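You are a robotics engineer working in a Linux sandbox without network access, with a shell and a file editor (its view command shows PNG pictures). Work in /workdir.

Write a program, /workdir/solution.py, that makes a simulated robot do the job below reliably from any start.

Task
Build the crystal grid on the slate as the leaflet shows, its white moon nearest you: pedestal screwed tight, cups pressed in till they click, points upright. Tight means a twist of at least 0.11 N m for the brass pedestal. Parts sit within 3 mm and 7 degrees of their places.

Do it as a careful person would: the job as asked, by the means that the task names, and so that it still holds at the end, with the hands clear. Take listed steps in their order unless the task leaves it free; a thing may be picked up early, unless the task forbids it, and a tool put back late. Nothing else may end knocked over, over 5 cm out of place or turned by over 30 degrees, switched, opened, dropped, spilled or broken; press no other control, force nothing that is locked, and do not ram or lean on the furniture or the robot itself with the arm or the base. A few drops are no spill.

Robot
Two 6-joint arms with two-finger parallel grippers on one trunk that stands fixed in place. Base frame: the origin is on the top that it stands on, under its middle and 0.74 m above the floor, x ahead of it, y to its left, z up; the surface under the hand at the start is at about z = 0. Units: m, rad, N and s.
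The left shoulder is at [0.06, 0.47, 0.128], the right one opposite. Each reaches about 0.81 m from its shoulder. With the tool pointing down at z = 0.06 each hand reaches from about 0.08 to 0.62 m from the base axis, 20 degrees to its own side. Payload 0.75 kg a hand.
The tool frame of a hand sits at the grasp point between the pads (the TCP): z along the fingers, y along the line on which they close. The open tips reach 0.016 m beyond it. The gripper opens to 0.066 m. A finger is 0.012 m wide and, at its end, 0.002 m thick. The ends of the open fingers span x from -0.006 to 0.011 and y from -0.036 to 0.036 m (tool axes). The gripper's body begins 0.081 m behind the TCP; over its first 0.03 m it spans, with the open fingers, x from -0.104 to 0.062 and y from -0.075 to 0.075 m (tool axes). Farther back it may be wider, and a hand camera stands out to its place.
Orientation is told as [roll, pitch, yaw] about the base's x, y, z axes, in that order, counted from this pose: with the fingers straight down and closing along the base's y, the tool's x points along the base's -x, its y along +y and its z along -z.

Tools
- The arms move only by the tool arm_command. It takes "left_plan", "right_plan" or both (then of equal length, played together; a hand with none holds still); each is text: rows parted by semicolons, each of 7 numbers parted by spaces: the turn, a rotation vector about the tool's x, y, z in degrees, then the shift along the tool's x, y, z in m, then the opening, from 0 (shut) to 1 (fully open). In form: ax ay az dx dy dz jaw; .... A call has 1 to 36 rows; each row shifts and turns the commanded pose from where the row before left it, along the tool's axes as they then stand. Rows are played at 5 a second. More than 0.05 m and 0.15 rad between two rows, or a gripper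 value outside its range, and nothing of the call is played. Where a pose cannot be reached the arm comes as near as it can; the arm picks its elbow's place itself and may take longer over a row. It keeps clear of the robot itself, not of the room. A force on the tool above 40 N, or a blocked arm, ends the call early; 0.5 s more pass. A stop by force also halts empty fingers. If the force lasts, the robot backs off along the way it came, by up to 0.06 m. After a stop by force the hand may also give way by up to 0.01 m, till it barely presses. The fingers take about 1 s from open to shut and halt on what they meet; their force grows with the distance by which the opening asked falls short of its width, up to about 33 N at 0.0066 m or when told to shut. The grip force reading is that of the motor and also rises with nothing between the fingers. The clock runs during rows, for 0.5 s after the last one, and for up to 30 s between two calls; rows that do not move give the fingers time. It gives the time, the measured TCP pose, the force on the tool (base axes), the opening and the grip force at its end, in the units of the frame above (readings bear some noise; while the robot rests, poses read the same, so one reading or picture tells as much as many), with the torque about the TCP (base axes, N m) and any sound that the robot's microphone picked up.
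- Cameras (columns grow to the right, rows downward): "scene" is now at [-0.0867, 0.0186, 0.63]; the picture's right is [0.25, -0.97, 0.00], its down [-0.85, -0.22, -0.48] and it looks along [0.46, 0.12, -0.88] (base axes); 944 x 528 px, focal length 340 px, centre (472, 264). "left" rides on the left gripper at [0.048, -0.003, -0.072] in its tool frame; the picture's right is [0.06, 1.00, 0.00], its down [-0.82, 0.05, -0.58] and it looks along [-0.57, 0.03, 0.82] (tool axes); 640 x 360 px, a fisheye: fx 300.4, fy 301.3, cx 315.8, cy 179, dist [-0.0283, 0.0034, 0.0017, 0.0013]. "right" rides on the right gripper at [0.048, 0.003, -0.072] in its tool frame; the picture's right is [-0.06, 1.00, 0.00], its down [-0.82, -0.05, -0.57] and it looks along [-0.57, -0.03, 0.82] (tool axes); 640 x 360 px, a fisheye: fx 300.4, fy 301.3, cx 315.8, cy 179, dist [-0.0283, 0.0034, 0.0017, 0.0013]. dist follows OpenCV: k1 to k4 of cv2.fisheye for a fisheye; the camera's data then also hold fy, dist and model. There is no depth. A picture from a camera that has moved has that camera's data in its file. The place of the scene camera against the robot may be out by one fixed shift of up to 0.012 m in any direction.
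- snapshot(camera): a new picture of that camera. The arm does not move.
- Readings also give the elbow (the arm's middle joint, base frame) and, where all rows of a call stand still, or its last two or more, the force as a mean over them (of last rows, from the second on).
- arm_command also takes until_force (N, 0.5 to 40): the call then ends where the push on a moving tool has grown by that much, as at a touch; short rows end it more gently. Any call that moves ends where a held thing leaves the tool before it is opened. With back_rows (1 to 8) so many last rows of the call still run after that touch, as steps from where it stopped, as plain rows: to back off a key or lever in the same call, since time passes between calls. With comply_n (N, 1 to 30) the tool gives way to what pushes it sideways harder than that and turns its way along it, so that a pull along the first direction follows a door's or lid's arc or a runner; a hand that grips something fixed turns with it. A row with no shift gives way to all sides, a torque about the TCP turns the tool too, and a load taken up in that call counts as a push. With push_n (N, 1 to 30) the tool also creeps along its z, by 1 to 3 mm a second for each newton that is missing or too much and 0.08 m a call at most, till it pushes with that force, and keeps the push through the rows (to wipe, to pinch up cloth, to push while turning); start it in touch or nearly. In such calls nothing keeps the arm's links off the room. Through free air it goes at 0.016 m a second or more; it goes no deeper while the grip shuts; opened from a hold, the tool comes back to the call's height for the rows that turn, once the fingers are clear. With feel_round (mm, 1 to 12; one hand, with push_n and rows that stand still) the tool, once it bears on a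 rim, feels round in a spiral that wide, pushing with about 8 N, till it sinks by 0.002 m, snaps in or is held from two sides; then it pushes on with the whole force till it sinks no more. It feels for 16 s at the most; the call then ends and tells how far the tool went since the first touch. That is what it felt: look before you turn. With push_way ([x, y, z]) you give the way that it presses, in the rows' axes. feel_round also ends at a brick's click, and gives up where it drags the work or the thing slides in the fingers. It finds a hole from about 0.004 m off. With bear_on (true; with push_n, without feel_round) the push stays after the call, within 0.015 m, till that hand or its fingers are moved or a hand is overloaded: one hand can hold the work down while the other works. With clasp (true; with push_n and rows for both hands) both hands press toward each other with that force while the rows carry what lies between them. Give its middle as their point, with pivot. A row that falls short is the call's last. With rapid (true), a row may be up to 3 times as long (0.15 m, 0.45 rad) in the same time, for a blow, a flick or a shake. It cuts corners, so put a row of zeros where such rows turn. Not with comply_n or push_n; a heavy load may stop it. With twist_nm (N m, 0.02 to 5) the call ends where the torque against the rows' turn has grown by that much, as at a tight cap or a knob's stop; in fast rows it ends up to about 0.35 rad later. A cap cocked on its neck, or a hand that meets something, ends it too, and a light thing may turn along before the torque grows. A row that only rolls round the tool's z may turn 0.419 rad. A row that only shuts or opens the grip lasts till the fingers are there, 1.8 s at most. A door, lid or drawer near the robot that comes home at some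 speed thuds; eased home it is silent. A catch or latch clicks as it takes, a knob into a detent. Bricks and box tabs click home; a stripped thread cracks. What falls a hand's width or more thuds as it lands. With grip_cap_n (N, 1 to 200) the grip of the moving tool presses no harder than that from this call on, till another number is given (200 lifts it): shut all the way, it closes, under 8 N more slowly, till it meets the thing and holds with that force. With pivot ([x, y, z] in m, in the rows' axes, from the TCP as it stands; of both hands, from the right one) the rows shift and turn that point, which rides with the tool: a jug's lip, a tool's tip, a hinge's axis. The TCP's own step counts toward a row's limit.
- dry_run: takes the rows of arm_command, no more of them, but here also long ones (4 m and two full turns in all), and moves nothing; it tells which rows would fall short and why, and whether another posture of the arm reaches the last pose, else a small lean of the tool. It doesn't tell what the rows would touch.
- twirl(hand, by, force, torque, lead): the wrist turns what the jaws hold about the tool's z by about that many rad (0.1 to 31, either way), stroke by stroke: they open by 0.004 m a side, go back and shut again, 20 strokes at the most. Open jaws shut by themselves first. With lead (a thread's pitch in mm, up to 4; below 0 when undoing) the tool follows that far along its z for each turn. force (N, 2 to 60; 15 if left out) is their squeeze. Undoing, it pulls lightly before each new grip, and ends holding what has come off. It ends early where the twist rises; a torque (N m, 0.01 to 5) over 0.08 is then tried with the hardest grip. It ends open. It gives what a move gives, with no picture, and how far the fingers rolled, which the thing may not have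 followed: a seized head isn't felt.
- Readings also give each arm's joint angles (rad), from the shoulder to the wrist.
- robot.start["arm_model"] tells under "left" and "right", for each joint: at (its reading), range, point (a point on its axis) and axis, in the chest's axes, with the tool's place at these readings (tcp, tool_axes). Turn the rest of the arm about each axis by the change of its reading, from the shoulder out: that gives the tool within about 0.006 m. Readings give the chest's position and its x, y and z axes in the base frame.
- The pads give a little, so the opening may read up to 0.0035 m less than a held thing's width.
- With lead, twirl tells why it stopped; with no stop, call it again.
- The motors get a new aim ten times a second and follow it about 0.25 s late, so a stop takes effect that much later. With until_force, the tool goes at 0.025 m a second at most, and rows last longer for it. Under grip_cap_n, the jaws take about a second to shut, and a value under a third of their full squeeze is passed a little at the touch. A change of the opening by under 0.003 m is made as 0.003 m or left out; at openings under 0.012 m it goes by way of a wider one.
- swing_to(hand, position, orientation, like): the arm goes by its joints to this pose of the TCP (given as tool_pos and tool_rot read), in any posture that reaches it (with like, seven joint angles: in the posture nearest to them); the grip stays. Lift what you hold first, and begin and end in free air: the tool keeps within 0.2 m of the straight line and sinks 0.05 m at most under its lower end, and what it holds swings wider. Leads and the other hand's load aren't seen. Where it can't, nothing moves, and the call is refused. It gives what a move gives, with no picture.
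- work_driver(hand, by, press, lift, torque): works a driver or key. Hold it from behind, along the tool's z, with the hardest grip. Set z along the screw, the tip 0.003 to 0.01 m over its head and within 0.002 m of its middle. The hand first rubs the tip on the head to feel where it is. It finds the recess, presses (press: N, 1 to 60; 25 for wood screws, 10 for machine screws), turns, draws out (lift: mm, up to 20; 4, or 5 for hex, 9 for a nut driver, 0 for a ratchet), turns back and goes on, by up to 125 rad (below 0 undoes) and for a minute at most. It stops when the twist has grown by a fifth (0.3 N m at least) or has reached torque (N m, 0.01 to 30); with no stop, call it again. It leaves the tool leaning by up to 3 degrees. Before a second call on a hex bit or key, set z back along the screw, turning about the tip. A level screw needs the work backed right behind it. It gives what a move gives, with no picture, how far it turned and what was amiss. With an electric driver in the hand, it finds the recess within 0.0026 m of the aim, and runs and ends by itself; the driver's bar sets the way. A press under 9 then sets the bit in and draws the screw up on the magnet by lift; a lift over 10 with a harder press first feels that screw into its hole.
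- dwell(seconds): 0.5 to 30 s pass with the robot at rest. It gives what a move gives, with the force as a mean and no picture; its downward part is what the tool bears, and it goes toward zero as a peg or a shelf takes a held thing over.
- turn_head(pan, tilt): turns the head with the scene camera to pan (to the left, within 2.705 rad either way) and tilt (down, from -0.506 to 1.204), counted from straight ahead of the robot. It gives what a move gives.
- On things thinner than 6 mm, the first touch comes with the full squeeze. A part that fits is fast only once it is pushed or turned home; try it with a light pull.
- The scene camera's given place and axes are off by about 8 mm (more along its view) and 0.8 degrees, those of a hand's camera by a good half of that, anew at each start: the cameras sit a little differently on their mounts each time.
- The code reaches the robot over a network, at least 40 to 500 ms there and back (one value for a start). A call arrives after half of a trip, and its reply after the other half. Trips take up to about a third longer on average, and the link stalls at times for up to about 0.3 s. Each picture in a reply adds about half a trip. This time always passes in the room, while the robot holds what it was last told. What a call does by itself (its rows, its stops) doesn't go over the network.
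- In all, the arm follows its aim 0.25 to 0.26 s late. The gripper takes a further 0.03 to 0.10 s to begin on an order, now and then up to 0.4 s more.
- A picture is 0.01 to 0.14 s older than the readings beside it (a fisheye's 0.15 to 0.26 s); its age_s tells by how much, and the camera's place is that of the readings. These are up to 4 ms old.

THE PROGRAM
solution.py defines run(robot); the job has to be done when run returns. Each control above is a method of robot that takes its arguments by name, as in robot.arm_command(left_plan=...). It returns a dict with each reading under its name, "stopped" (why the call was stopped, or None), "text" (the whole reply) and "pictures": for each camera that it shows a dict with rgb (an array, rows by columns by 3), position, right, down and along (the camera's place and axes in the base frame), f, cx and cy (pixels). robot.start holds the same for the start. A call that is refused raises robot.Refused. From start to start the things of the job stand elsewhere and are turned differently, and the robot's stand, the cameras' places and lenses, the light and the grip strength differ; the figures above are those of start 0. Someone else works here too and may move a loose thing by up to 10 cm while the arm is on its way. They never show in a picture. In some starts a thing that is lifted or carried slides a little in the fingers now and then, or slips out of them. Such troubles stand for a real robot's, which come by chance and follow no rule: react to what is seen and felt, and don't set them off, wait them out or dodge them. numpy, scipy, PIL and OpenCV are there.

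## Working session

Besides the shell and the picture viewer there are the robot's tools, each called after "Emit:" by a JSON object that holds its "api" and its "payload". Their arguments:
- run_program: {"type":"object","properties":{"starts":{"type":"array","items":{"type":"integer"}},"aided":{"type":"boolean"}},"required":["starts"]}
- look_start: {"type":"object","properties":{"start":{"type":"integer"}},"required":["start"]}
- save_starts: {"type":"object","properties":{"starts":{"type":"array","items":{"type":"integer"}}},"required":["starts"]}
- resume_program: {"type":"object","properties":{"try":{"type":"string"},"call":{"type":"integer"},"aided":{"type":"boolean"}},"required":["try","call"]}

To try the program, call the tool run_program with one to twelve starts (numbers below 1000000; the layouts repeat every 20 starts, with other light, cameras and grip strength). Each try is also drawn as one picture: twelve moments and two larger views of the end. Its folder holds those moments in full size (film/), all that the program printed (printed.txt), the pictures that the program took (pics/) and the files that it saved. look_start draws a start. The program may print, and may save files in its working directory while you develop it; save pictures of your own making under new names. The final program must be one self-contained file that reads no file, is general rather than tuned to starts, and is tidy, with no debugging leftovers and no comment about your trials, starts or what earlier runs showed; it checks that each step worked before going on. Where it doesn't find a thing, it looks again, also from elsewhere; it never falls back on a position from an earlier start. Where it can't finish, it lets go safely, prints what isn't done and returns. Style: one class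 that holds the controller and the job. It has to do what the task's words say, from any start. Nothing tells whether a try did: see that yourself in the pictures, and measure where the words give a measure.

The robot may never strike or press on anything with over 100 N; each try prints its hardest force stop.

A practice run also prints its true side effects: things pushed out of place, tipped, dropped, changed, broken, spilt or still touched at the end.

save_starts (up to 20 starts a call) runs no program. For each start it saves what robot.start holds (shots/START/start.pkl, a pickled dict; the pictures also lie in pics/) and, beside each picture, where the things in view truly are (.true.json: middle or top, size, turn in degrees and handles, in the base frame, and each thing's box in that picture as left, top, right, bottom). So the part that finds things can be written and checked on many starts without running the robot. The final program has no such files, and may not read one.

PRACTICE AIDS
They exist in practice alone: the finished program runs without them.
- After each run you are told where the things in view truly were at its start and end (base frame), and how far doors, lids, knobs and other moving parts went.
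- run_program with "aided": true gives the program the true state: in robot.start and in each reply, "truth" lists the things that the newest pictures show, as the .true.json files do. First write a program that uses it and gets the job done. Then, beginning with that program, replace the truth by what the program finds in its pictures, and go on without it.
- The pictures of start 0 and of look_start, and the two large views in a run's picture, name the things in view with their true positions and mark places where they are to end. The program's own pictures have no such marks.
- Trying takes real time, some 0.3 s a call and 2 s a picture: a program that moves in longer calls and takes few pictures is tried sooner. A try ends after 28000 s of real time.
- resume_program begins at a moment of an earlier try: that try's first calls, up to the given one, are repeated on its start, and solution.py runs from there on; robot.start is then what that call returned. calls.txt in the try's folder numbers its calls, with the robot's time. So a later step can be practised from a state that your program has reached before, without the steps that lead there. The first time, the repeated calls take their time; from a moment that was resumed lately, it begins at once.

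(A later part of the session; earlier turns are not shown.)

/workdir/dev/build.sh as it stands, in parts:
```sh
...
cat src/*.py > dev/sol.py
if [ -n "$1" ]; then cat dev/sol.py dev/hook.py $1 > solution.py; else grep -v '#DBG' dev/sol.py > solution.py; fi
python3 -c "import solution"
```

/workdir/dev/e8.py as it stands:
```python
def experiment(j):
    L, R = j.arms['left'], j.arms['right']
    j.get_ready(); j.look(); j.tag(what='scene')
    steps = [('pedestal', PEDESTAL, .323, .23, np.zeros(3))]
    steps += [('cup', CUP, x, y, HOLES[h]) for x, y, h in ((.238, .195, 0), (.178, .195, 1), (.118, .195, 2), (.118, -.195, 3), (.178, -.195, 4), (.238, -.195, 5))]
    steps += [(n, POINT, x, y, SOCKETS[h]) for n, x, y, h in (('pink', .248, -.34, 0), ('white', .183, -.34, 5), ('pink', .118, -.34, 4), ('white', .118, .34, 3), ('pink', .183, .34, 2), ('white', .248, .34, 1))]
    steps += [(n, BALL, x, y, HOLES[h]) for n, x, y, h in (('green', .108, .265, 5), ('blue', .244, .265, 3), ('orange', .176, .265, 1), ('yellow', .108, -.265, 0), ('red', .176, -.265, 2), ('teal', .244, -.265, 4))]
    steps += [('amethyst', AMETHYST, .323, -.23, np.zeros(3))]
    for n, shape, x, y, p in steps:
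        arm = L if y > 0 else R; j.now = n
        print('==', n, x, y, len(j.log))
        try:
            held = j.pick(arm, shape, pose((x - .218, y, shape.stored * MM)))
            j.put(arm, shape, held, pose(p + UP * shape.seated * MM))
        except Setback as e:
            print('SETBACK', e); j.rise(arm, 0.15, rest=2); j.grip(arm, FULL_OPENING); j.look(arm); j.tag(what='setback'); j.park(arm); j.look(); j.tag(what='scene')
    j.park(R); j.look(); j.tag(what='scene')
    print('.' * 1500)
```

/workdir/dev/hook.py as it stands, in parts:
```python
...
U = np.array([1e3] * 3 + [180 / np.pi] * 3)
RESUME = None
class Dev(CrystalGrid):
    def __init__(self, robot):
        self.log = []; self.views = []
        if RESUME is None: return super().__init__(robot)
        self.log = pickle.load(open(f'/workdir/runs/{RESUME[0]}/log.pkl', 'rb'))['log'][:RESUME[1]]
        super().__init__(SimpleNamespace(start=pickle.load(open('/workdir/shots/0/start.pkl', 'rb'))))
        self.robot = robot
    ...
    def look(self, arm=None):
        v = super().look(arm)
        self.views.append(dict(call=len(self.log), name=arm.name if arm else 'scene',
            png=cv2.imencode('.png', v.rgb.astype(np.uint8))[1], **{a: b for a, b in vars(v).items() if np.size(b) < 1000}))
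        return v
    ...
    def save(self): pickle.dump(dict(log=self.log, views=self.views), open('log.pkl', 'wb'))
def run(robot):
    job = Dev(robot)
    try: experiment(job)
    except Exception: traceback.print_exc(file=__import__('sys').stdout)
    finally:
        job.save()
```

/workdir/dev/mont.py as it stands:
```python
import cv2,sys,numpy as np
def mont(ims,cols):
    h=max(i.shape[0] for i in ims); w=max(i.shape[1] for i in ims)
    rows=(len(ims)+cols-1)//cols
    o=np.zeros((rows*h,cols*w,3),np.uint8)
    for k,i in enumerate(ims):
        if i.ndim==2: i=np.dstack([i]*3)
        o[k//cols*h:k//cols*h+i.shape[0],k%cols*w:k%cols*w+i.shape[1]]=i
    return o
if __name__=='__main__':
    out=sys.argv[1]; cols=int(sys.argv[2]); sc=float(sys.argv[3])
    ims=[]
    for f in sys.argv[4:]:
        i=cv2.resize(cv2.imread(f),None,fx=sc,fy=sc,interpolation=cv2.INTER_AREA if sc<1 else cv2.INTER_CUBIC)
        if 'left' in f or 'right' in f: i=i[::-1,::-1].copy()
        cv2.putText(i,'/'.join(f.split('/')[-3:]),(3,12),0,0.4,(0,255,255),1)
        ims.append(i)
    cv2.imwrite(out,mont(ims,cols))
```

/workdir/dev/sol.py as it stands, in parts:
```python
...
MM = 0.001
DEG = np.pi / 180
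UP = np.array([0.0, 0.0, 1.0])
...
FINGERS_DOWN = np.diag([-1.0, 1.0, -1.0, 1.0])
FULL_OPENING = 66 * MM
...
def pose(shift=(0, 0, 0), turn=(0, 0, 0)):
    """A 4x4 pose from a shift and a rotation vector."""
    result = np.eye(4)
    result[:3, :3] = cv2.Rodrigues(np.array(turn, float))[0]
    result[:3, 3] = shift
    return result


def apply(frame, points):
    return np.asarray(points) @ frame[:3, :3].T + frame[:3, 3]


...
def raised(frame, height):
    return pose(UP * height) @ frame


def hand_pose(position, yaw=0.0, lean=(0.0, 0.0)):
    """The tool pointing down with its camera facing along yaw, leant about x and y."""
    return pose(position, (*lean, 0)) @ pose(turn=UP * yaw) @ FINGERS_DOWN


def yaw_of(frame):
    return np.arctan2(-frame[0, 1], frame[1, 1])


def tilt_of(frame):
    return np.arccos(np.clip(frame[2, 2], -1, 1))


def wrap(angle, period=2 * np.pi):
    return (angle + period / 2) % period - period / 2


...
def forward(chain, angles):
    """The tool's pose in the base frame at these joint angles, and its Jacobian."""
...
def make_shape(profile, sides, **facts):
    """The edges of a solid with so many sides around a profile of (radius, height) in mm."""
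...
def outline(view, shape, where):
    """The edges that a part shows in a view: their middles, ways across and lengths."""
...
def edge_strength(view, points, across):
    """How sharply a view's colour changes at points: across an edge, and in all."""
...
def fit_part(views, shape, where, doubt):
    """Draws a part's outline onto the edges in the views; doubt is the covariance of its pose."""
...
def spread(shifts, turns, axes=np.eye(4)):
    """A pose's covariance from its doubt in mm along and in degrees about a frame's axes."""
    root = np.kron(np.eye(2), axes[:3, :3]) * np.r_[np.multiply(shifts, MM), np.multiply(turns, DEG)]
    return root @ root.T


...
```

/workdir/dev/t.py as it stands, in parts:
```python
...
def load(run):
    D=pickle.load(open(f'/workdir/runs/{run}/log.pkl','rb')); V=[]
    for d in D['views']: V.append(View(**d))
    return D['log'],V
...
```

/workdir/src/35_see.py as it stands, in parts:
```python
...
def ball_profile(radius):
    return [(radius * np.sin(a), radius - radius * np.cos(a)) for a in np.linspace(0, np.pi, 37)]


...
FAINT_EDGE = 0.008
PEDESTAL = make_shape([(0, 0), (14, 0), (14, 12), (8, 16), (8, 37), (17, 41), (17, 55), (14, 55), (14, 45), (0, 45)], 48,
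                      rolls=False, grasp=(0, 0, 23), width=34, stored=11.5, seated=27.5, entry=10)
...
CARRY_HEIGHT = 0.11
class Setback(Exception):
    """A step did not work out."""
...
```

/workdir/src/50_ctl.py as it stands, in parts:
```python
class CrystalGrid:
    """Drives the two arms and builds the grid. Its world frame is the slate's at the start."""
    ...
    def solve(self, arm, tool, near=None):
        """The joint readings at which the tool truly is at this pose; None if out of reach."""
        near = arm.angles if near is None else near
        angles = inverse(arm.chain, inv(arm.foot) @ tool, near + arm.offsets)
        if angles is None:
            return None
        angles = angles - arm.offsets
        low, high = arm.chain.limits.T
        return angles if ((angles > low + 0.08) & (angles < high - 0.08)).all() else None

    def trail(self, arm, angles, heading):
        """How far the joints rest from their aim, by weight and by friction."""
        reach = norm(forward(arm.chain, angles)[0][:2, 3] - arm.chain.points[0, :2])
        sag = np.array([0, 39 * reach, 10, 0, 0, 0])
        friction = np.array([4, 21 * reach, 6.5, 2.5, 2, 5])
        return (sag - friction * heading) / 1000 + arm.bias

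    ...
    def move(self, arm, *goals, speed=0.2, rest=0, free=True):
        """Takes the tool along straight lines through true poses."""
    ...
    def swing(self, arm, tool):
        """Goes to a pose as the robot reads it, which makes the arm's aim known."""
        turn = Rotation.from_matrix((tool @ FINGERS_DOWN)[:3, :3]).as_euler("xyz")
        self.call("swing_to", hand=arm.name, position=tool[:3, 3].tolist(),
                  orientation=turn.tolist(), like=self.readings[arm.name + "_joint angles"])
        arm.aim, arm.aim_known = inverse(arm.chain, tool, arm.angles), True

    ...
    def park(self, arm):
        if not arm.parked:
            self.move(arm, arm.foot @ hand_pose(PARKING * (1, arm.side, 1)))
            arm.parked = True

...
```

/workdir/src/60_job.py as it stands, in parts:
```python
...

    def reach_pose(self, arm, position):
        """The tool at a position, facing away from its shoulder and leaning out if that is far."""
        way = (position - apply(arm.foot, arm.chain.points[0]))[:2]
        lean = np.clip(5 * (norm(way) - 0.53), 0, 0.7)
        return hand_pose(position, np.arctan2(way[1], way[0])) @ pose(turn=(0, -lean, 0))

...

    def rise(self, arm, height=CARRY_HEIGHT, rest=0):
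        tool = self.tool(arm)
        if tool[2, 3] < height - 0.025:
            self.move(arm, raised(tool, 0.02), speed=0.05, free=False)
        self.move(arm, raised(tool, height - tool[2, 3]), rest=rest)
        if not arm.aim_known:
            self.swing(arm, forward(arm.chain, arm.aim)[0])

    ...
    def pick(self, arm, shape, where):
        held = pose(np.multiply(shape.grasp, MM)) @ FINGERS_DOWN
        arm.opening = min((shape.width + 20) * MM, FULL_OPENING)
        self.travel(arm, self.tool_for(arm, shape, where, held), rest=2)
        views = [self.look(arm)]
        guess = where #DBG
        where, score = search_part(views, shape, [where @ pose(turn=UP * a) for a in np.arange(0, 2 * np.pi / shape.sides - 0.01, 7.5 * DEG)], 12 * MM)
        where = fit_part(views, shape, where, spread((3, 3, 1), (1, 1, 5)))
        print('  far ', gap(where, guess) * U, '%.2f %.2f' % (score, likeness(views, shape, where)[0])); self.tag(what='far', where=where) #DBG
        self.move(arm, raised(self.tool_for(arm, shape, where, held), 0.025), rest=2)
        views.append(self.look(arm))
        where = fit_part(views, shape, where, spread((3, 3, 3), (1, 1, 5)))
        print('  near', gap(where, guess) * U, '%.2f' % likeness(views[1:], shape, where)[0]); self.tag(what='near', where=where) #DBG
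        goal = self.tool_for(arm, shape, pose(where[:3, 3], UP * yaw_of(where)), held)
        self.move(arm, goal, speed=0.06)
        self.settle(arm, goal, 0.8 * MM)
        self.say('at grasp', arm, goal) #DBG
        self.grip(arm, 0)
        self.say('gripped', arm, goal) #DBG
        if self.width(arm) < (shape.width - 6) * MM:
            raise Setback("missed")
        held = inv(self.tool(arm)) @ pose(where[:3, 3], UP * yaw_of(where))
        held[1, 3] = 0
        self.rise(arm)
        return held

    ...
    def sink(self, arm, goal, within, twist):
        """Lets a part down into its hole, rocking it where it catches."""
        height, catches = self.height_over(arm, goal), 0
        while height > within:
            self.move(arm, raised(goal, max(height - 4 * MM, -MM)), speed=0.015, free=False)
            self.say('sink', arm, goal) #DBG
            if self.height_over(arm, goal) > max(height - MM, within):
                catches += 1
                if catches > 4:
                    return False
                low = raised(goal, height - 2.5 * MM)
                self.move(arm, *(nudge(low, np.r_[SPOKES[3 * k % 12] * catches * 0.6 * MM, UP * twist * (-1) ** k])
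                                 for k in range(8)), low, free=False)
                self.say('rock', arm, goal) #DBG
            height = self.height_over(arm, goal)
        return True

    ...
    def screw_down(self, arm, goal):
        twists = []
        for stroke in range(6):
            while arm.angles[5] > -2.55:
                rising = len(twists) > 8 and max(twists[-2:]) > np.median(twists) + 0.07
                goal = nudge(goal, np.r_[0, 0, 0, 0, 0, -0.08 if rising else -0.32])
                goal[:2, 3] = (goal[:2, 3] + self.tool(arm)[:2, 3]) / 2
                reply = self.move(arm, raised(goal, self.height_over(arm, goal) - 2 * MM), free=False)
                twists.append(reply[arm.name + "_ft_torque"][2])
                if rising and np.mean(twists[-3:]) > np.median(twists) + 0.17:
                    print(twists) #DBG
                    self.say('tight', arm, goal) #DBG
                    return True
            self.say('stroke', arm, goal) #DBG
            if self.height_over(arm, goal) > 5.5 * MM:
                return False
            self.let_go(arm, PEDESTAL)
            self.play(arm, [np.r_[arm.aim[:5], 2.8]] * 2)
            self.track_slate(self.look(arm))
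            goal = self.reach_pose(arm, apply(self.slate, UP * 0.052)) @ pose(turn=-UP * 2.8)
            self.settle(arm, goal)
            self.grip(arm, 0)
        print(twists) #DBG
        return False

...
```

View /workdir/runs/013_start0/film.png

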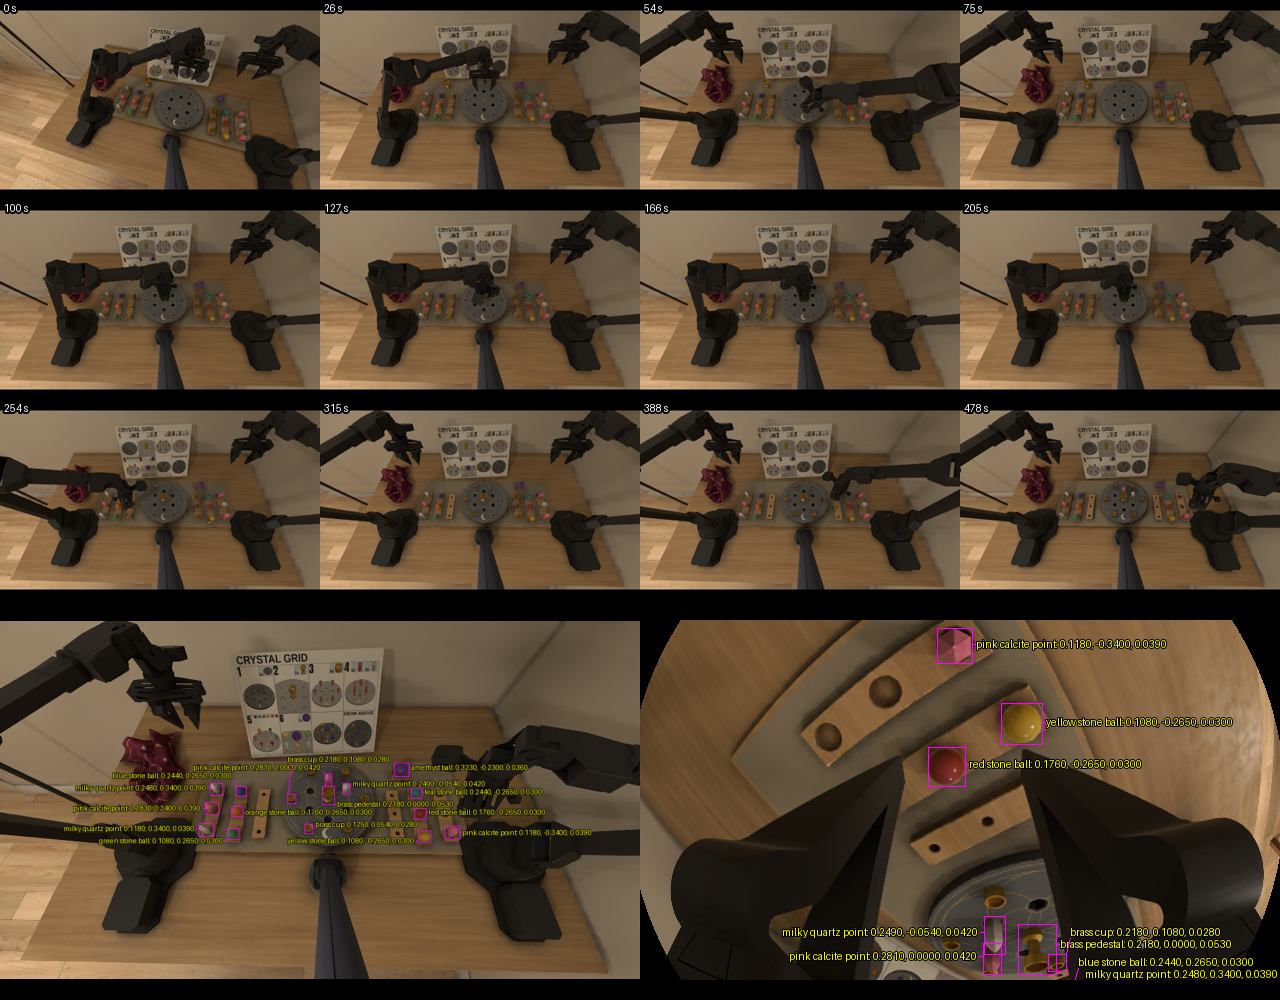

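```bash
cd /workdir/dev && cat > b8.py <<'E'
from t import *
for s in (0,2,4):
    log,V=load(f'013_start{s}')
    for e in log[-3:]: o=e['o']; print(s,o['right_elbow'],o['right_joint angles'],o['right_tool_pos'])
    print(' max before', min(e['o']['right_elbow'][1] for e in log[:-3] if 'right_elbow' in e['o']))
E
python3 b8.py; cd ..; for s in 0 2 4; do grep -B1 tight runs/013_start$s/printed.txt; done; grep -h -e held -e rock -e 'PUT F' runs/013_start[024]/printed.txt | cut -c1-130; python3 dev/mont.py dev/m1.jpg 4 0.5 $(for s in $(seq 0 19); do ls shots/$s/pics/*scene.png; done)
```

```text
0 [0.012, -0.562, 0.416] [1.087, -0.541, 0.0, 2.402, 0.019, 1.335, 0.063] [0.1373, -0.315, 0.1309]
0 [0.012, -0.562, 0.416] [1.086, -0.543, 0.0, 2.34, 0.026, 1.41, 0.052] [0.137, -0.3128, 0.1486]
0 [0.012, -0.562, 0.416] [1.087, -0.543, 0.0, 2.271, 0.021, 1.496, 0.056] [0.138, -0.3123, 0.1698]
 max before -0.543
2 [0.0149, -0.5652, 0.4151] [1.134, -0.548, 0.0, 2.402, 0.012, 1.306, 0.091] [0.1338, -0.3066, 0.1317]
2 [0.0161, -0.5663, 0.415] [1.134, -0.548, 0.0, 2.349, 0.014, 1.384, 0.098] [0.1329, -0.3072, 0.147]
2 [0.0159, -0.5652, 0.415] [1.134, -0.546, 0.0, 2.286, 0.005, 1.461, 0.091] [0.1344, -0.3075, 0.1651]
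 max before -0.55
4 [0.021, -0.566, 0.416] [1.182, -0.541, 0.0, 2.393, -0.038, 1.295, 0.145] [0.1368, -0.3027, 0.1329]
4 [0.021, -0.566, 0.416] [1.182, -0.541, 0.0, 2.334, -0.045, 1.365, 0.152] [0.1386, -0.3011, 0.1501]
4 [0.021, -0.566, 0.416] [1.182, -0.539, 0.0, 2.276, -0.047, 1.431, 0.154] [0.1399, -0.3, 0.1671]
 max before -0.5539
[0.1, 0.08, 0.07, 0.04, 0.07, 0.1, 0.09, 0.08, 0.03, 0.07, 0.13, 0.12, 0.09, 0.1, 0.11, 0.11, 0.09, 0.1, 0.07, 0.08, 0.09, 0.05, 0.09, 0.07, 0.1, 0.1, 0.06, 0.07, 0.07, 0.09, 0.07, 0.13, 0.08, 0.1, 0.03, 0.09, 0.1, 0.09, 0.09, 0.09, 0.08, 0.08, 0.06, 0.08, 0.11, 0.07, 0.07, 0.09, 0.14, 0.15, 0.1, 0.1, 0.06, 0.06, 0.09, 0.06, 0.06, 0.12, 0.24, 0.67]
 144   217s tight [ 0.7 -0.1 -0.5 -0.3 -0.2  1.1] F [-1.0, 0.4, 5.8] 0.67 e6 -27 w 31.6 33.3
[0.07, 0.11, 0.1, 0.1, 0.08, 0.05, 0.05, 0.04, 0.07, 0.05, 0.05, 0.06, 0.06, 0.09, 0.05, 0.08, 0.09, 0.08, 0.05, 0.07, 0.03, 0.11, 0.06, 0.05, 0.07, 0.08, 0.05, 0.1, 0.11, 0.1, 0.1, 0.09, 0.07, 0.05, 0.09, 0.05, 0.09, 0.09, 0.1, 0.08, 0.03, 0.06, 0.05, 0.05, 0.07, 0.08, 0.07, 0.09, 0.04, 0.07, 0.07, 0.07, 0.11, 0.02, 0.08, 0.08, 0.05, 0.11, 0.23, 0.27, 0.35]
 143   206s tight [ 0.2 -0.2 -0.4 -0.2 -0.1  0.6] F [-0.3, 1.8, 6.6] 0.35 e6 -15 w 31.7 30.4
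[0.03, 0.13, 0.09, 0.12, 0.05, 0.03, 0.02, 0.04, 0.05, 0.05, 0.06, 0.08, 0.06, 0.08, 0.09, 0.09, 0.1, 0.05, 0.1, 0.09, 0.07, 0.08, 0.1, 0.11, 0.05, 0.08, 0.07, 0.03, 0.07, 0.08, 0.05, 0.08, 0.06, 0.08, 0.1, 0.1, 0.11, 0.09, 0.1, 0.08, 0.09, 0.11, 0.09, 0.08, 0.08, 0.09, 0.06, 0.08, 0.06, 0.08, 0.07, 0.05, 0.08, 0.06, 0.05, 0.08, 0.07, 0.06, 0.08, 0.21, 0.12, 0.26, 0.27, 0.47]
 156   210s tight [-0.3 -0.9 -1.5 -0.2  0.   0.8] F [-3.2, 8.1, 0.6] 0.47 e6 -15 w 31.5 26.0
  held [ -0.3   0.  -23.5   0.1   0.1  44.9] -> [-0.5  0.1  0.9  0.2  0.4 -0. ] 0.54 w 31.2
  held [ -1.9   0.  -15.9  -0.1  -0.1  52.6] -> [ 0.2  0.  -0.2 -0.  -0.5 -0. ] 0.55 w 21.8
  held [ -1.9   0.  -15.6   0.2  -0.2  67.5] -> [ 0.1 -0.1  0.   0.  -0.5  0. ] 0.53 w 22.2
  held [ -1.3   0.  -15.5  -0.4  -0.1  75.6] -> [ 0.5 -0.1 -3.2  0.  -0.7  0. ] 0.52 w 21.8
  held [ -2.7   0.  -15.7   0.1   0.2 -75.5] -> [ 0.2  0.1 -0.2 -0.  -1.3 -0. ] 0.63 w 21.8
  held [ -1.2   0.  -15.1   0.    0.  -67.4] -> [ 0.4  0.1 -0.8 -0.  -1.2 -0. ] 0.58 w 22.2
  held [ -1.3   0.  -15.3   0.2   0.1 -52.3] -> [ 0.2  0.1  0.1 -0.1 -0.9 -0. ] 0.56 w 22.2
  held [ -1.5   0.  -11.2   0.2   0.2  -0.9] -> [-0.2  0.1 -0.7 -0.2 -0.2 -0. ] 0.50 w 18.7
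  held [ -2.3   0.  -11.1   0.    0.2  -0. ] -> [-0.3  0.2  0.6 -0.1 -0.3 -0. ] 0.57 w 18.7
    held = j.pick(arm, shape, pose((x - .218, y, shape.stored * MM)))
    self.travel(arm, self.tool_for(arm, shape, where, held), rest=2)
  held [  0.7   0.  -23.   -0.1  -0.   44.9] -> [-1.1 -0.   1.   0.   0.4 -0. ] 0.55 w 31.3
  held [ -1.6   0.  -16.1   0.   -0.2  60. ] -> [ 0.1  0.1  0.  -0.  -0.5 -0. ] 0.48 w 22.3
  held [ -3.    0.  -16.6   0.2  -0.1  67.7] -> [ 0.1 -0.   0.4  0.1 -0.6  0. ] 0.47 w 22.1
  held [ -2.5   0.  -17.3   0.4   0.2  82.2] -> [-0.2 -0.  -0.1 -0.  -0.2  0. ] 0.49 w 22.1
  held [ -0.4   0.  -14.8   0.2  -0.6 -75.1] -> [ 0.   0.1 -0.   0.  -1.4  0. ] 0.61 w 22.0
  held [ -0.7   0.  -15.7   0.2  -0.3 -67.2] -> [-0.5  0.1  0.2 -0.  -0.9 -0. ] 0.56 w 22.1
  held [ -1.8   0.  -15.5   0.2   0.  -60.1] -> [-0.1 -0.1  0.2  0.  -1.   0. ] 0.56 w 22.3
  held [ -2.1   0.  -10.8   0.    0.4   0.2] -> [-0.6  0.3 -2.5 -0.1 -0.1 -0.1] 0.57 w 18.9
 324   409s rock [ 0.1  0.6 10.2  0.3  0.  -0.5] F [-3.8, -5.8, -0.5] -0.04 e6 -5 w 18.9 30.0
 326   413s rock [-0.1  1.1 10.7  0.2 -0.2 -0.1] F [-1.8, -5.0, -0.8] -0.05 e6 -2 w 18.9 30.1
 328   416s rock [-0.3  1.  10.5  0.4 -0.2 -0.2] F [-2.0, -6.1, -1.5] -0.08 e6 -3 w 18.9 29.9
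 330   420s rock [-0.7 -0.4  9.7  0.1 -0.1 -0.1] F [-4.5, -7.6, -1.7] -0.03 e6 -1 w 18.9 30.1
  held [ -1.4   0.  -11.8   0.1   0.3 -59.7] -> [-0.4  0.2  0.3 -0.2 -0.3 -0. ] 0.53 w 18.9
    held = j.pick(arm, shape, pose((x - .218, y, shape.stored * MM)))
    self.travel(arm, self.tool_for(arm, shape, where, held), rest=2)
  held [ -0.1   0.  -22.8  -0.2   0.1  44.9] -> [-0.2  0.  -1.8  0.2  0.5 -0. ] 0.65 w 31.5
  64   101s rock [-0.8 -1.2  8.1 -0.3 -0.2 -0.6] F [1.1, -3.7, 0.9] -0.07 e6 13 w 31.5 25.8
  66   105s rock [-0.6 -1.4  7.5 -0.5  0.1 -0.1] F [2.5, -8.0, 0.1] -0.06 e6 9 w 31.5 26.0
  held [ -1.4   0.  -15.7   0.1  -0.   60.8] -> [ 0.7  0.1  0.3 -0.  -0.8 -0. ] 0.60 w 22.4
  held [ -0.9   0.  -15.5  -0.1  -0.   68. ] -> [ 0.1  0.   0.8  0.  -0.9  0. ] 0.58 w 22.0
  held [ -1.4   0.  -17.4  -0.1   0.3  75. ] -> [ 0.2 -0.1  0.  -0.  -0.5  0. ] 0.55 w 22.0
  held [ -0.9   0.  -15.9   0.2  -0.2 -75.3] -> [-0.3  0.2  0.8  0.  -1.6  0. ] 0.61 w 22.0
  held [ -0.8   0.  -15.3   0.4  -0.2 -67.5] -> [ 0.4  0.1  0.1  0.  -1.4  0. ] 0.60 w 22.4
  held [ -2.    0.  -16.1   0.1   0.1 -60. ] -> [ 0.3  0.  -0.3  0.1 -0.9  0. ] 0.60 w 22.4
  held [ -1.9   0.  -10.9   0.   -0.    0.1] -> [-0.2  0.2 -0.3 -0.1 -0.4 -0.1] 0.54 w 18.9
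  held [ -2.7   0.  -10.3   0.1   0.2 -59.8] -> [-0.3  0.2 -0.2 -0.2 -0.5 -0. ] 0.58 w 18.9
    held = j.pick(arm, shape, pose((x - .218, y, shape.stored * MM)))
    self.travel(arm, self.tool_for(arm, shape, where, held), rest=2)
```

View /workdir/dev/m1.jpg

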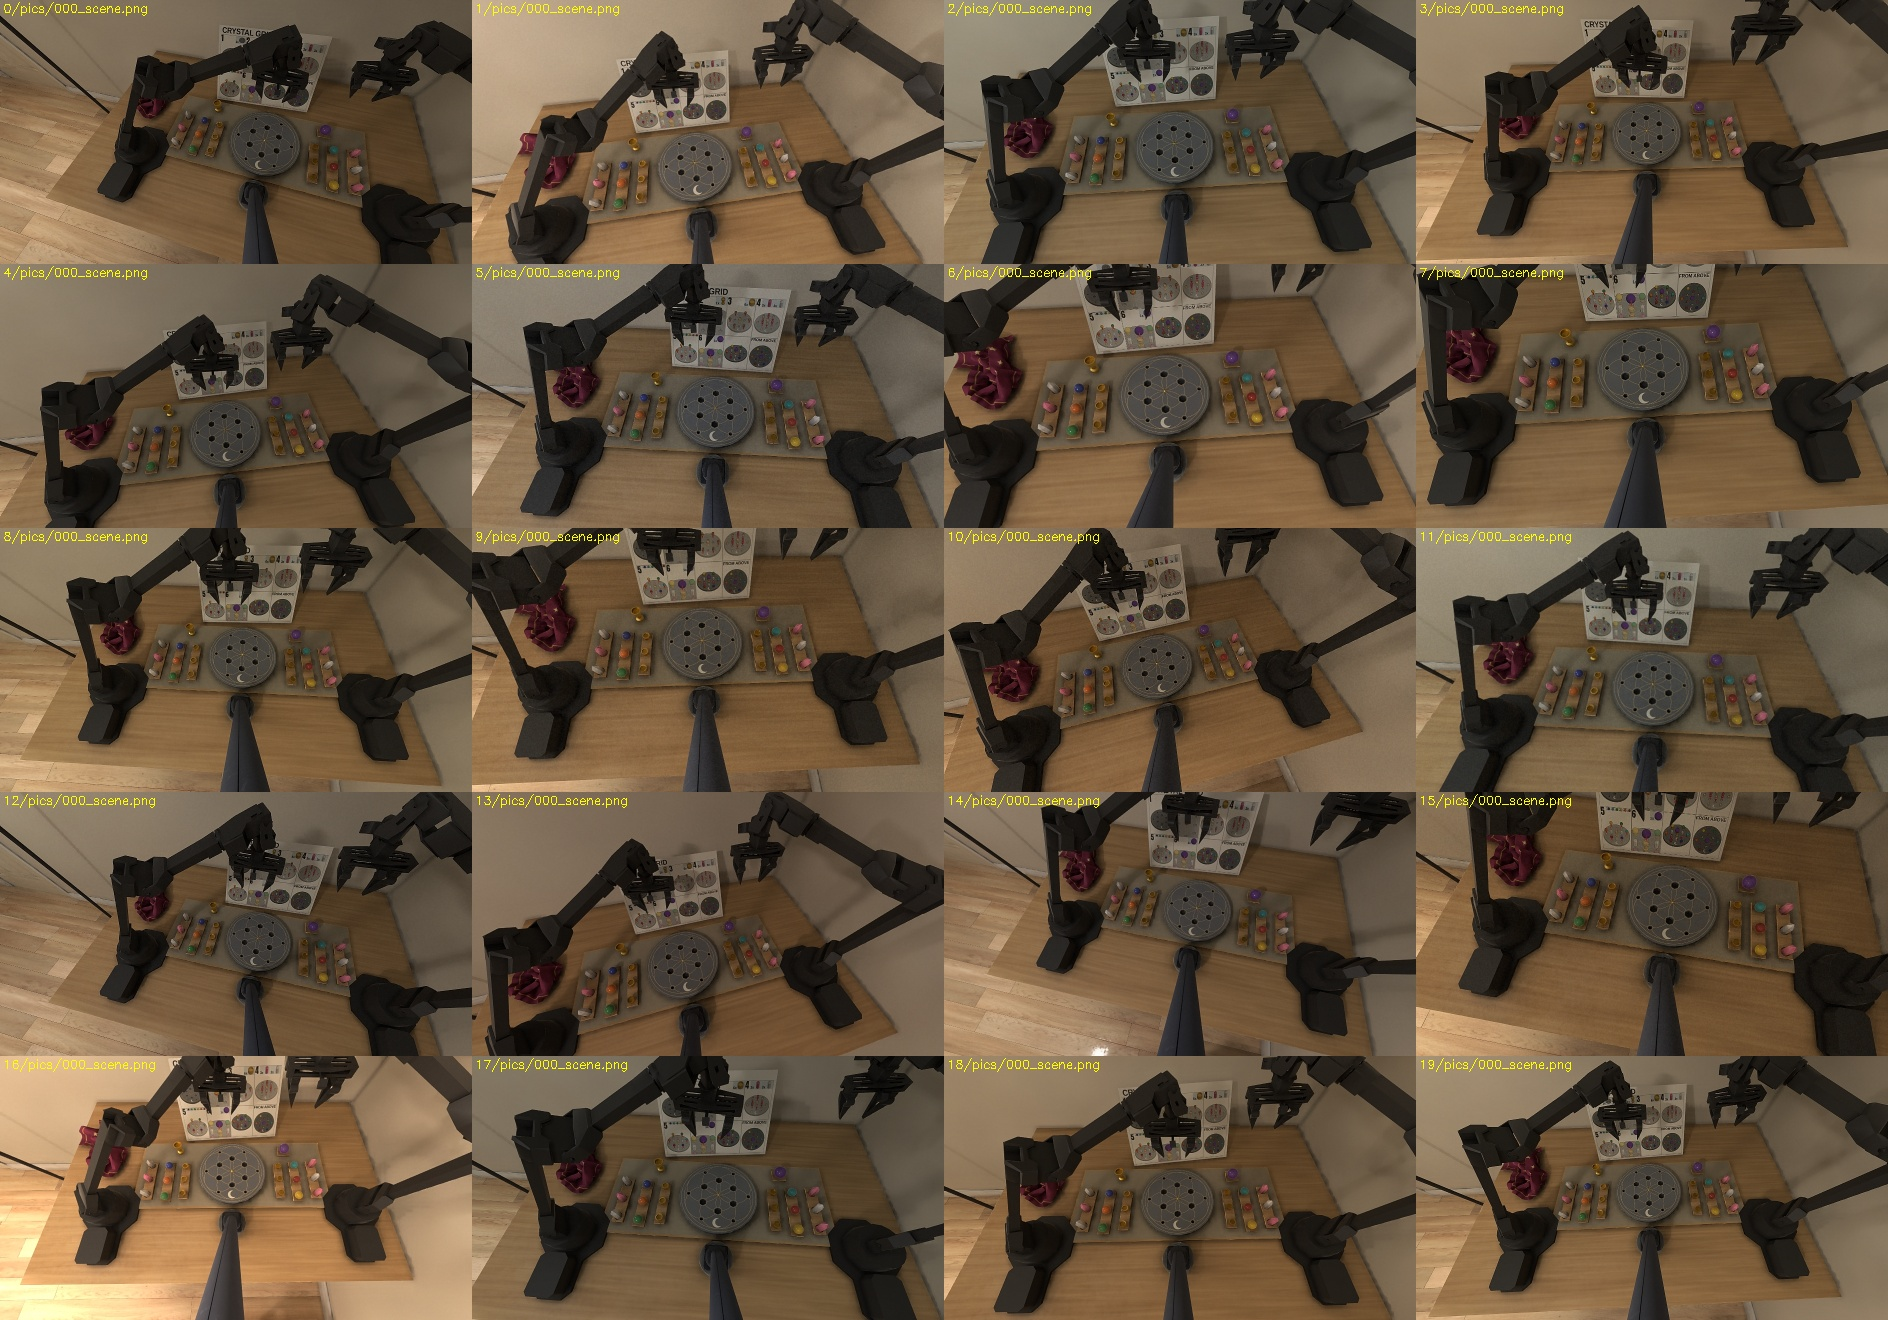

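```bash
cd /workdir/dev && cat > b9.py <<'E'
from t import *
from scipy.optimize import minimize
data={'cup':[],'pedestal':[]}
for s in (0,2,4):
    log,V=load(f'013_start{s}')
    for v in V:
        if getattr(v,'what','')=='near' and v.part in data: data[v.part].append(v)
def sc(v,sh,w):
    m,a,l=outline(v,sh,w); st=edge_strength(v,m,a)[0]; return (st/(st+0.06))@l/l.sum()
def run(vs,mk,p0,z):
    p=np.array(p0,float); ws=[pose((*(v.where[:2,3]+(z-v.where[2,3])*(v.pose[:2,3]-v.where[:2,3])/(v.pose[2,3]-v.where[2,3])),z)) for v in vs]
    for it in range(3):
        sh=make_shape(mk(*p),48); ws=[fit_part([v],sh,w,spread((2,2,.01),(.01,.01,.01))) for v,w in zip(vs,ws)]
        for i in range(len(p)):
            ds=np.arange(-6,7)*(0.1 if it else 0.25); S=[]
            for d in ds:
                q=p.copy(); q[i]+=d; sh=make_shape(mk(*q),48); S.append(np.mean([sc(v,sh,w) for v,w in zip(vs,ws)]))
            p[i]+=ds[np.argmax(S)]
        print(p,max(S))
run(data['cup'],lambda ro,ri,zb,zi:[(0,0),(4,0),(4,zb),(ro,zb),(ro,24),(ri,24),(ri,zi),(0,zi)],[12,9.5,9,17],0)
run(data['pedestal'],lambda ro,ri,zb,zi,rf,zf:[(0,0),(rf,0),(rf,zf),(8,16),(8,37),(ro,zb),(ro,55),(ri,55),(ri,zi),(0,zi)],[17,14,41,45,14,12],0.0115)
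E
python3 b9.py; python3 - <<'E'
import json
d=json.load(open('/workdir/shots/0/pics/000_scene.true.json'))
d=d if isinstance(d,list) else d.get('things',d)
for t in d:
    if 'brass' in t['name'] or 'amet' in t['name'] or 'red' in t['name']: print(t)
E
```

```text
[11.75  9.5   9.75 17.5 ] 0.6564198255505852
[11.75  9.4  10.15 17.9 ] 0.6595064457299087
[11.75  9.4  10.35 18.  ] 0.6597938740448159
[16.75 14.   42.5  45.75 14.   11.5 ] 0.6769034795635398
[16.65 13.9  42.6  46.15 13.9  11.3 ] 0.6791208951063495
[16.65 13.9  42.6  46.15 13.9  11.3 ] 0.6793194510428813
{'name': 'amethyst ball', 'centre': [0.323, -0.23, 0.036], 'size': [0.044, 0.044, 0.044], 'yaw': 90.0, 'tilt': 0, 'foot_top_z': [0.014, 0.058], 'box': [639, 249, 664, 271]}
{'name': 'red stone ball', 'centre': [0.176, -0.265, 0.03], 'size': [0.03, 0.03, 0.03], 'yaw': 90.0, 'tilt': 0, 'foot_top_z': [0.015, 0.045], 'box': [658, 325, 677, 342]}
{'name': 'brass pedestal', 'centre': [0.323, 0.23, 0.037], 'size': [0.034, 0.034, 0.055], 'yaw': 90.0, 'tilt': 0, 'foot_top_z': [0.009, 0.064], 'box': [427, 199, 443, 226]}
{'name': 'brass cup', 'centre': [0.118, 0.195, 0.025], 'size': [0.024, 0.024, 0.024], 'yaw': 90.0, 'tilt': 0, 'foot_top_z': [0.013, 0.037], 'box': [414, 295, 427, 309]}
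{'name': 'brass cup', 'centre': [0.178, 0.195, 0.025], 'size': [0.024, 0.024, 0.024], 'yaw': 90.0, 'tilt': 0, 'foot_top_z': [0.013, 0.037], 'box': [424, 268, 437, 282]}
```

```bash
cd /workdir && python3 - <<'E'
p='src/35_see.py'; s=open(p).read()
a=s.index('PEDESTAL ='); b=s.index('CARRY_HEIGHT')
s=s[:a]+'''PEDESTAL = make_shape([(0, 0), (14, 0), (14, 11.5), (8, 16), (8, 37), (16.8, 43), (16.8, 55), (14, 55), (14, 46), (0, 46)], 48,
                      rolls=False, grasp=(0, 0, 16), width=34, stored=11, seated=27.5, entry=10)
CUP = make_shape([(0, 0), (4, 0), (4, 10), (11.85, 10), (11.85, 24), (9.5, 24), (9.5, 18), (0, 18)], 48,
                 rolls=False, grasp=(2, 0, 8.5), width=24, stored=-0.7, seated=2, entry=10)
POINT = make_shape([(0, 0), (11.55, 0), (11.55, 42), (1.2, 56), (0, 56)], 6,
                   rolls=False, grasp=(2, 0, 3), width=20, stored=13.5, seated=16.5, entry=11.5)
BALL = make_shape(ball_profile(15), 48, rolls=True, grasp=(2, 0, -2), width=30, stored=4.5, seated=25.6, entry=3)
AMETHYST = make_shape(ball_profile(22), 48, rolls=True, grasp=(2, 0, -4), width=44, stored=10.5, seated=72, entry=5)
PADS = pose((0, 0, 8 * MM))
ELBOW_BACK = 0.47
'''+s[b:]
open(p,'w').write(s)

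p='src/50_ctl.py'; s=open(p).read()
s=s.replace('''        return angles if ((angles > low + 0.08) & (angles < high - 0.08)).all() else None
''','''        within = ((angles > low + 0.08) & (angles < high - 0.08)).all()
        return angles if within and angles[1] > -ELBOW_BACK else None
''')
open(p,'w').write(s)

p='src/60_job.py'; s=open(p).read()
a=s.index('    def reach_pose'); b=s.index('        views = [self.look(arm)]')
s=s[:a]+'''    def at_ease(self, arm, tool):
        """Whether the arm is neither stretched out nor folded far back at a pose."""
        angles = self.solve(arm, tool, np.array([arm.chain.angles[0], 0.2, 1.6, 0, 1.5, 0]))
        return angles is not None and angles[1] > 0.11 - ELBOW_BACK and angles[2] > 0.6

    def ease(self, arm, tool):
        """The pose leant about the pads by as little as it takes to be at ease."""
        for lean in sorted(np.arange(-42, 43, 3) * DEG, key=abs):
            leant = tool @ PADS @ pose(turn=(0, lean, 0)) @ inv(PADS)
            if self.at_ease(arm, leant) and self.solve(arm, raised(leant, 0.03)) is not None:
                return leant
        raise Setback(f"the {arm.name} arm does not reach there")

    def outward(self, arm, position):
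        """The tool pointing down at a position and facing away from its shoulder."""
        way = position - apply(arm.foot, arm.chain.points[0])
        return hand_pose(position, np.arctan2(way[1], way[0]))

    def tool_for(self, arm, shape, where, held):
        """The handiest tool pose that has a part, held in this way, at a place."""
        handy = self.outward(arm, where[:3, 3])
        if shape.rolls:
            return self.ease(arm, handy) @ pose(-held[:3, 3])
        turn = wrap(yaw_of(handy) - yaw_of(where @ inv(held)))
        return where @ pose(turn=UP * (turn - wrap(turn, 2 * np.pi / shape.sides))) @ inv(held)

    def grasp_for(self, arm, shape, where):
        held = PADS @ FINGERS_DOWN @ pose(np.multiply(shape.grasp, -MM))
        return self.ease(arm, self.tool_for(arm, shape, pose(where[:3, 3], UP * yaw_of(where)), held))

    def rise(self, arm, height=CARRY_HEIGHT, rest=0):
        tool = self.tool(arm)
        if tool[2, 3] < height - 0.025:
            self.move(arm, raised(tool, 0.025), speed=0.05, free=False)
        self.move(arm, self.ease(arm, raised(tool, height - tool[2, 3])), rest=rest)
        if not arm.aim_known:
            self.swing(arm, forward(arm.chain, arm.aim)[0])

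    def travel(self, arm, goal, height=CARRY_HEIGHT, rest=0):
        for other in self.arms.values():
            if other is not arm:
                self.park(other)
        self.move(arm, self.ease(arm, raised(goal, height - goal[2, 3])), rest=rest)

    def pick(self, arm, shape, where):
        arm.opening = min((shape.width + 20) * MM, FULL_OPENING)
        self.travel(arm, self.outward(arm, where[:3, 3]), rest=2)
'''+s[b:]
s=s.replace("raised(self.tool_for(arm, shape, where, held), 0.025)","raised(self.grasp_for(arm, shape, where), 0.025)")
s=s.replace("goal = self.tool_for(arm, shape, pose(where[:3, 3], UP * yaw_of(where)), held)","goal = self.grasp_for(arm, shape, where)")
s=s.replace("self.reach_pose(arm, apply(self.slate, UP * 0.052))","self.outward(arm, apply(self.slate, UP * 0.053))")
s=s.replace("max(height - 4 * MM, -MM)), speed","max(height - 4 * MM, -MM) - catches * 1.5 * MM), speed")
s=s.replace("low = raised(goal, height - 2.5 * MM)","low = raised(goal, height - (2 + catches) * MM)")
s=s.replace("np.median(twists) + 0.07","np.median(twists) + 0.06").replace("-0.08 if rising else -0.32","-0.05 if rising else -0.21").replace("np.mean(twists[-3:]) > np.median(twists) + 0.17","np.mean(twists[-2:]) > np.median(twists) + 0.19")
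open(p,'w').write(s)

p='dev/hook.py'; s=open(p).read()
s=s.replace("RESUME = None\n",'''RESUME = None
import builtins
_dbg = []
def print(*a, **k):
    line = ' '.join(map(str, a)); _dbg.append(line)
    if any(w in line for w in ('SETBACK', 'Traceback', 'PUT False', 'leant', 'Not done', 'complete')): builtins.print(line[-300:])
''')
s=s.replace("traceback.print_exc(file=__import__('sys').stdout)","print(traceback.format_exc())").replace("        job.save()","        job.save(); open('dbg.txt', 'w').write('\\n'.join(_dbg) + '\\n')")
open(p,'w').write(s)
p='dev/e8.py'; s=open(p).read()
s=s.replace("    print('.' * 1500)\n","").replace("print('SETBACK', e)","print('SETBACK', n, e)")
open(p,'w').write(s)
E
dev/build.sh dev/e8.py; cd dev; cat > b10.py <<'E'
from t import *
import time
j=CrystalGrid(SimpleNamespace(start=pickle.load(open('/workdir/shots/0/start.pkl','rb'))))
Q=[]
def play(arm,aims,**k):
    arm.aim=aims[-1]; arm.angles=aims[-1]+j.trail(arm,aims[-1],arm.heading); Q.extend(aims)
j.play=play
for a in j.arms.values(): a.foot=pose((-0.218,0,-0.025)); a.aim_known=True; j.park(a)
src=open('e8.py').read().split('\n')
exec('\n'.join(l.strip() for l in src if l.strip().startswith('steps')))
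for n,sh,x,y,p in steps:
    arm=j.arms['left' if y>0 else 'right']; out=[]; t=time.time()
    for yaw in ((0,15,30,45) if sh is POINT else (0,)):
        Q.clear(); w=pose((x-.218,y,sh.stored*MM),UP*yaw*DEG)
        j.travel(arm,j.outward(arm,w[:3,3])); g=j.grasp_for(arm,sh,w); j.move(arm,raised(g,.025)); j.move(arm,g); held=inv(g)@w; j.rise(arm)
        h=j.tool_for(arm,sh,pose(p+UP*sh.seated*MM),held); j.travel(arm,h); j.move(arm,raised(h,.025)); j.move(arm,h); j.rise(arm)
        out.append((round(180-tilt_of(g)/DEG),round(180-tilt_of(h)/DEG),np.min(Q,0)[1:3]))
    print(n,held[:3,3]*1e3,*out,'%.2f'%(time.time()-t))
E
python3 b10.py | sed 's/array//g'
```

```text
pedestal [ 0.  0. 24.] (0, 0, ([-0.18,  1.14])) 0.09
cup [ 2.   0.  16.5] (0, 0, ([-0.07,  1.19])) 0.05
cup [ 2.  -0.  16.5] (0, 0, ([-0.16,  1.39])) 0.04
cup [ 2.   0.  16.5] (0, 0, ([-0.22,  1.54])) 0.04
cup [ 2.   0.  16.5] (0, 0, ([-0.34,  1.54])) 0.07
cup [ 2.   0.  16.5] (0, 0, ([-0.16,  1.66])) 0.04
cup [ 2.  -0.  16.5] (0, 0, ([-0.07,  1.19])) 0.04
pink [ 2.  0. 11.] (0, 0, ([-0.36,  0.96])) (0, 0, ([-0.36,  0.96])) (0, 0, ([-0.36,  0.96])) (0, 0, ([-0.36,  0.96])) 0.24
white [ 1.84  0.   11.1 ] (3, 3, ([-0.43,  1.18])) (3, 3, ([-0.43,  1.3 ])) (3, 3, ([-0.43,  1.3 ])) (3, 3, ([-0.43,  1.3 ])) 0.35
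pink [ 1.16  0.   11.42] (12, 12, ([-0.43,  1.26])) (12, 12, ([-0.44,  1.26])) (15, 15, ([-0.4,  1.2])) (15, 15, ([-0.4,  1.2])) 0.58
white [ 1.33 -0.   11.35] (12, 12, ([-0.43,  0.96])) (15, 15, ([-0.4 ,  0.88])) (15, 15, ([-0.4 ,  0.88])) (12, 12, ([-0.43,  0.96])) 0.49
pink [ 1.84  0.   11.1 ] (3, 3, ([-0.43,  1.2 ])) (3, 3, ([-0.43,  1.42])) (3, 3, ([-0.43,  1.42])) (3, 3, ([-0.43,  1.42])) 0.36
white [ 2.  0. 11.] (0, 0, ([-0.36,  1.36])) (0, 0, ([-0.36,  1.36])) (0, 0, ([-0.36,  1.36])) (0, 0, ([-0.36,  1.36])) 0.29
green [ 2. -0.  6.] (0, 3, ([-0.38,  0.6 ])) 0.13
blue [2. 0. 6.] (0, 0, ([-0.24,  0.88])) 0.06
orange [ 2. -0.  6.] (0, 0, ([-0.38,  1.13])) 0.06
yellow [ 2. -0.  6.] (0, 3, ([-0.4 ,  0.61])) 0.15
red [ 2. -0.  6.] (0, 0, ([-0.38,  0.88])) 0.07
teal [2. 0. 6.] (0, 0, ([-0.24,  1.13])) 0.06
amethyst [2. 0. 4.] (0, 0, ([0.01, 1.13])) 0.05
```

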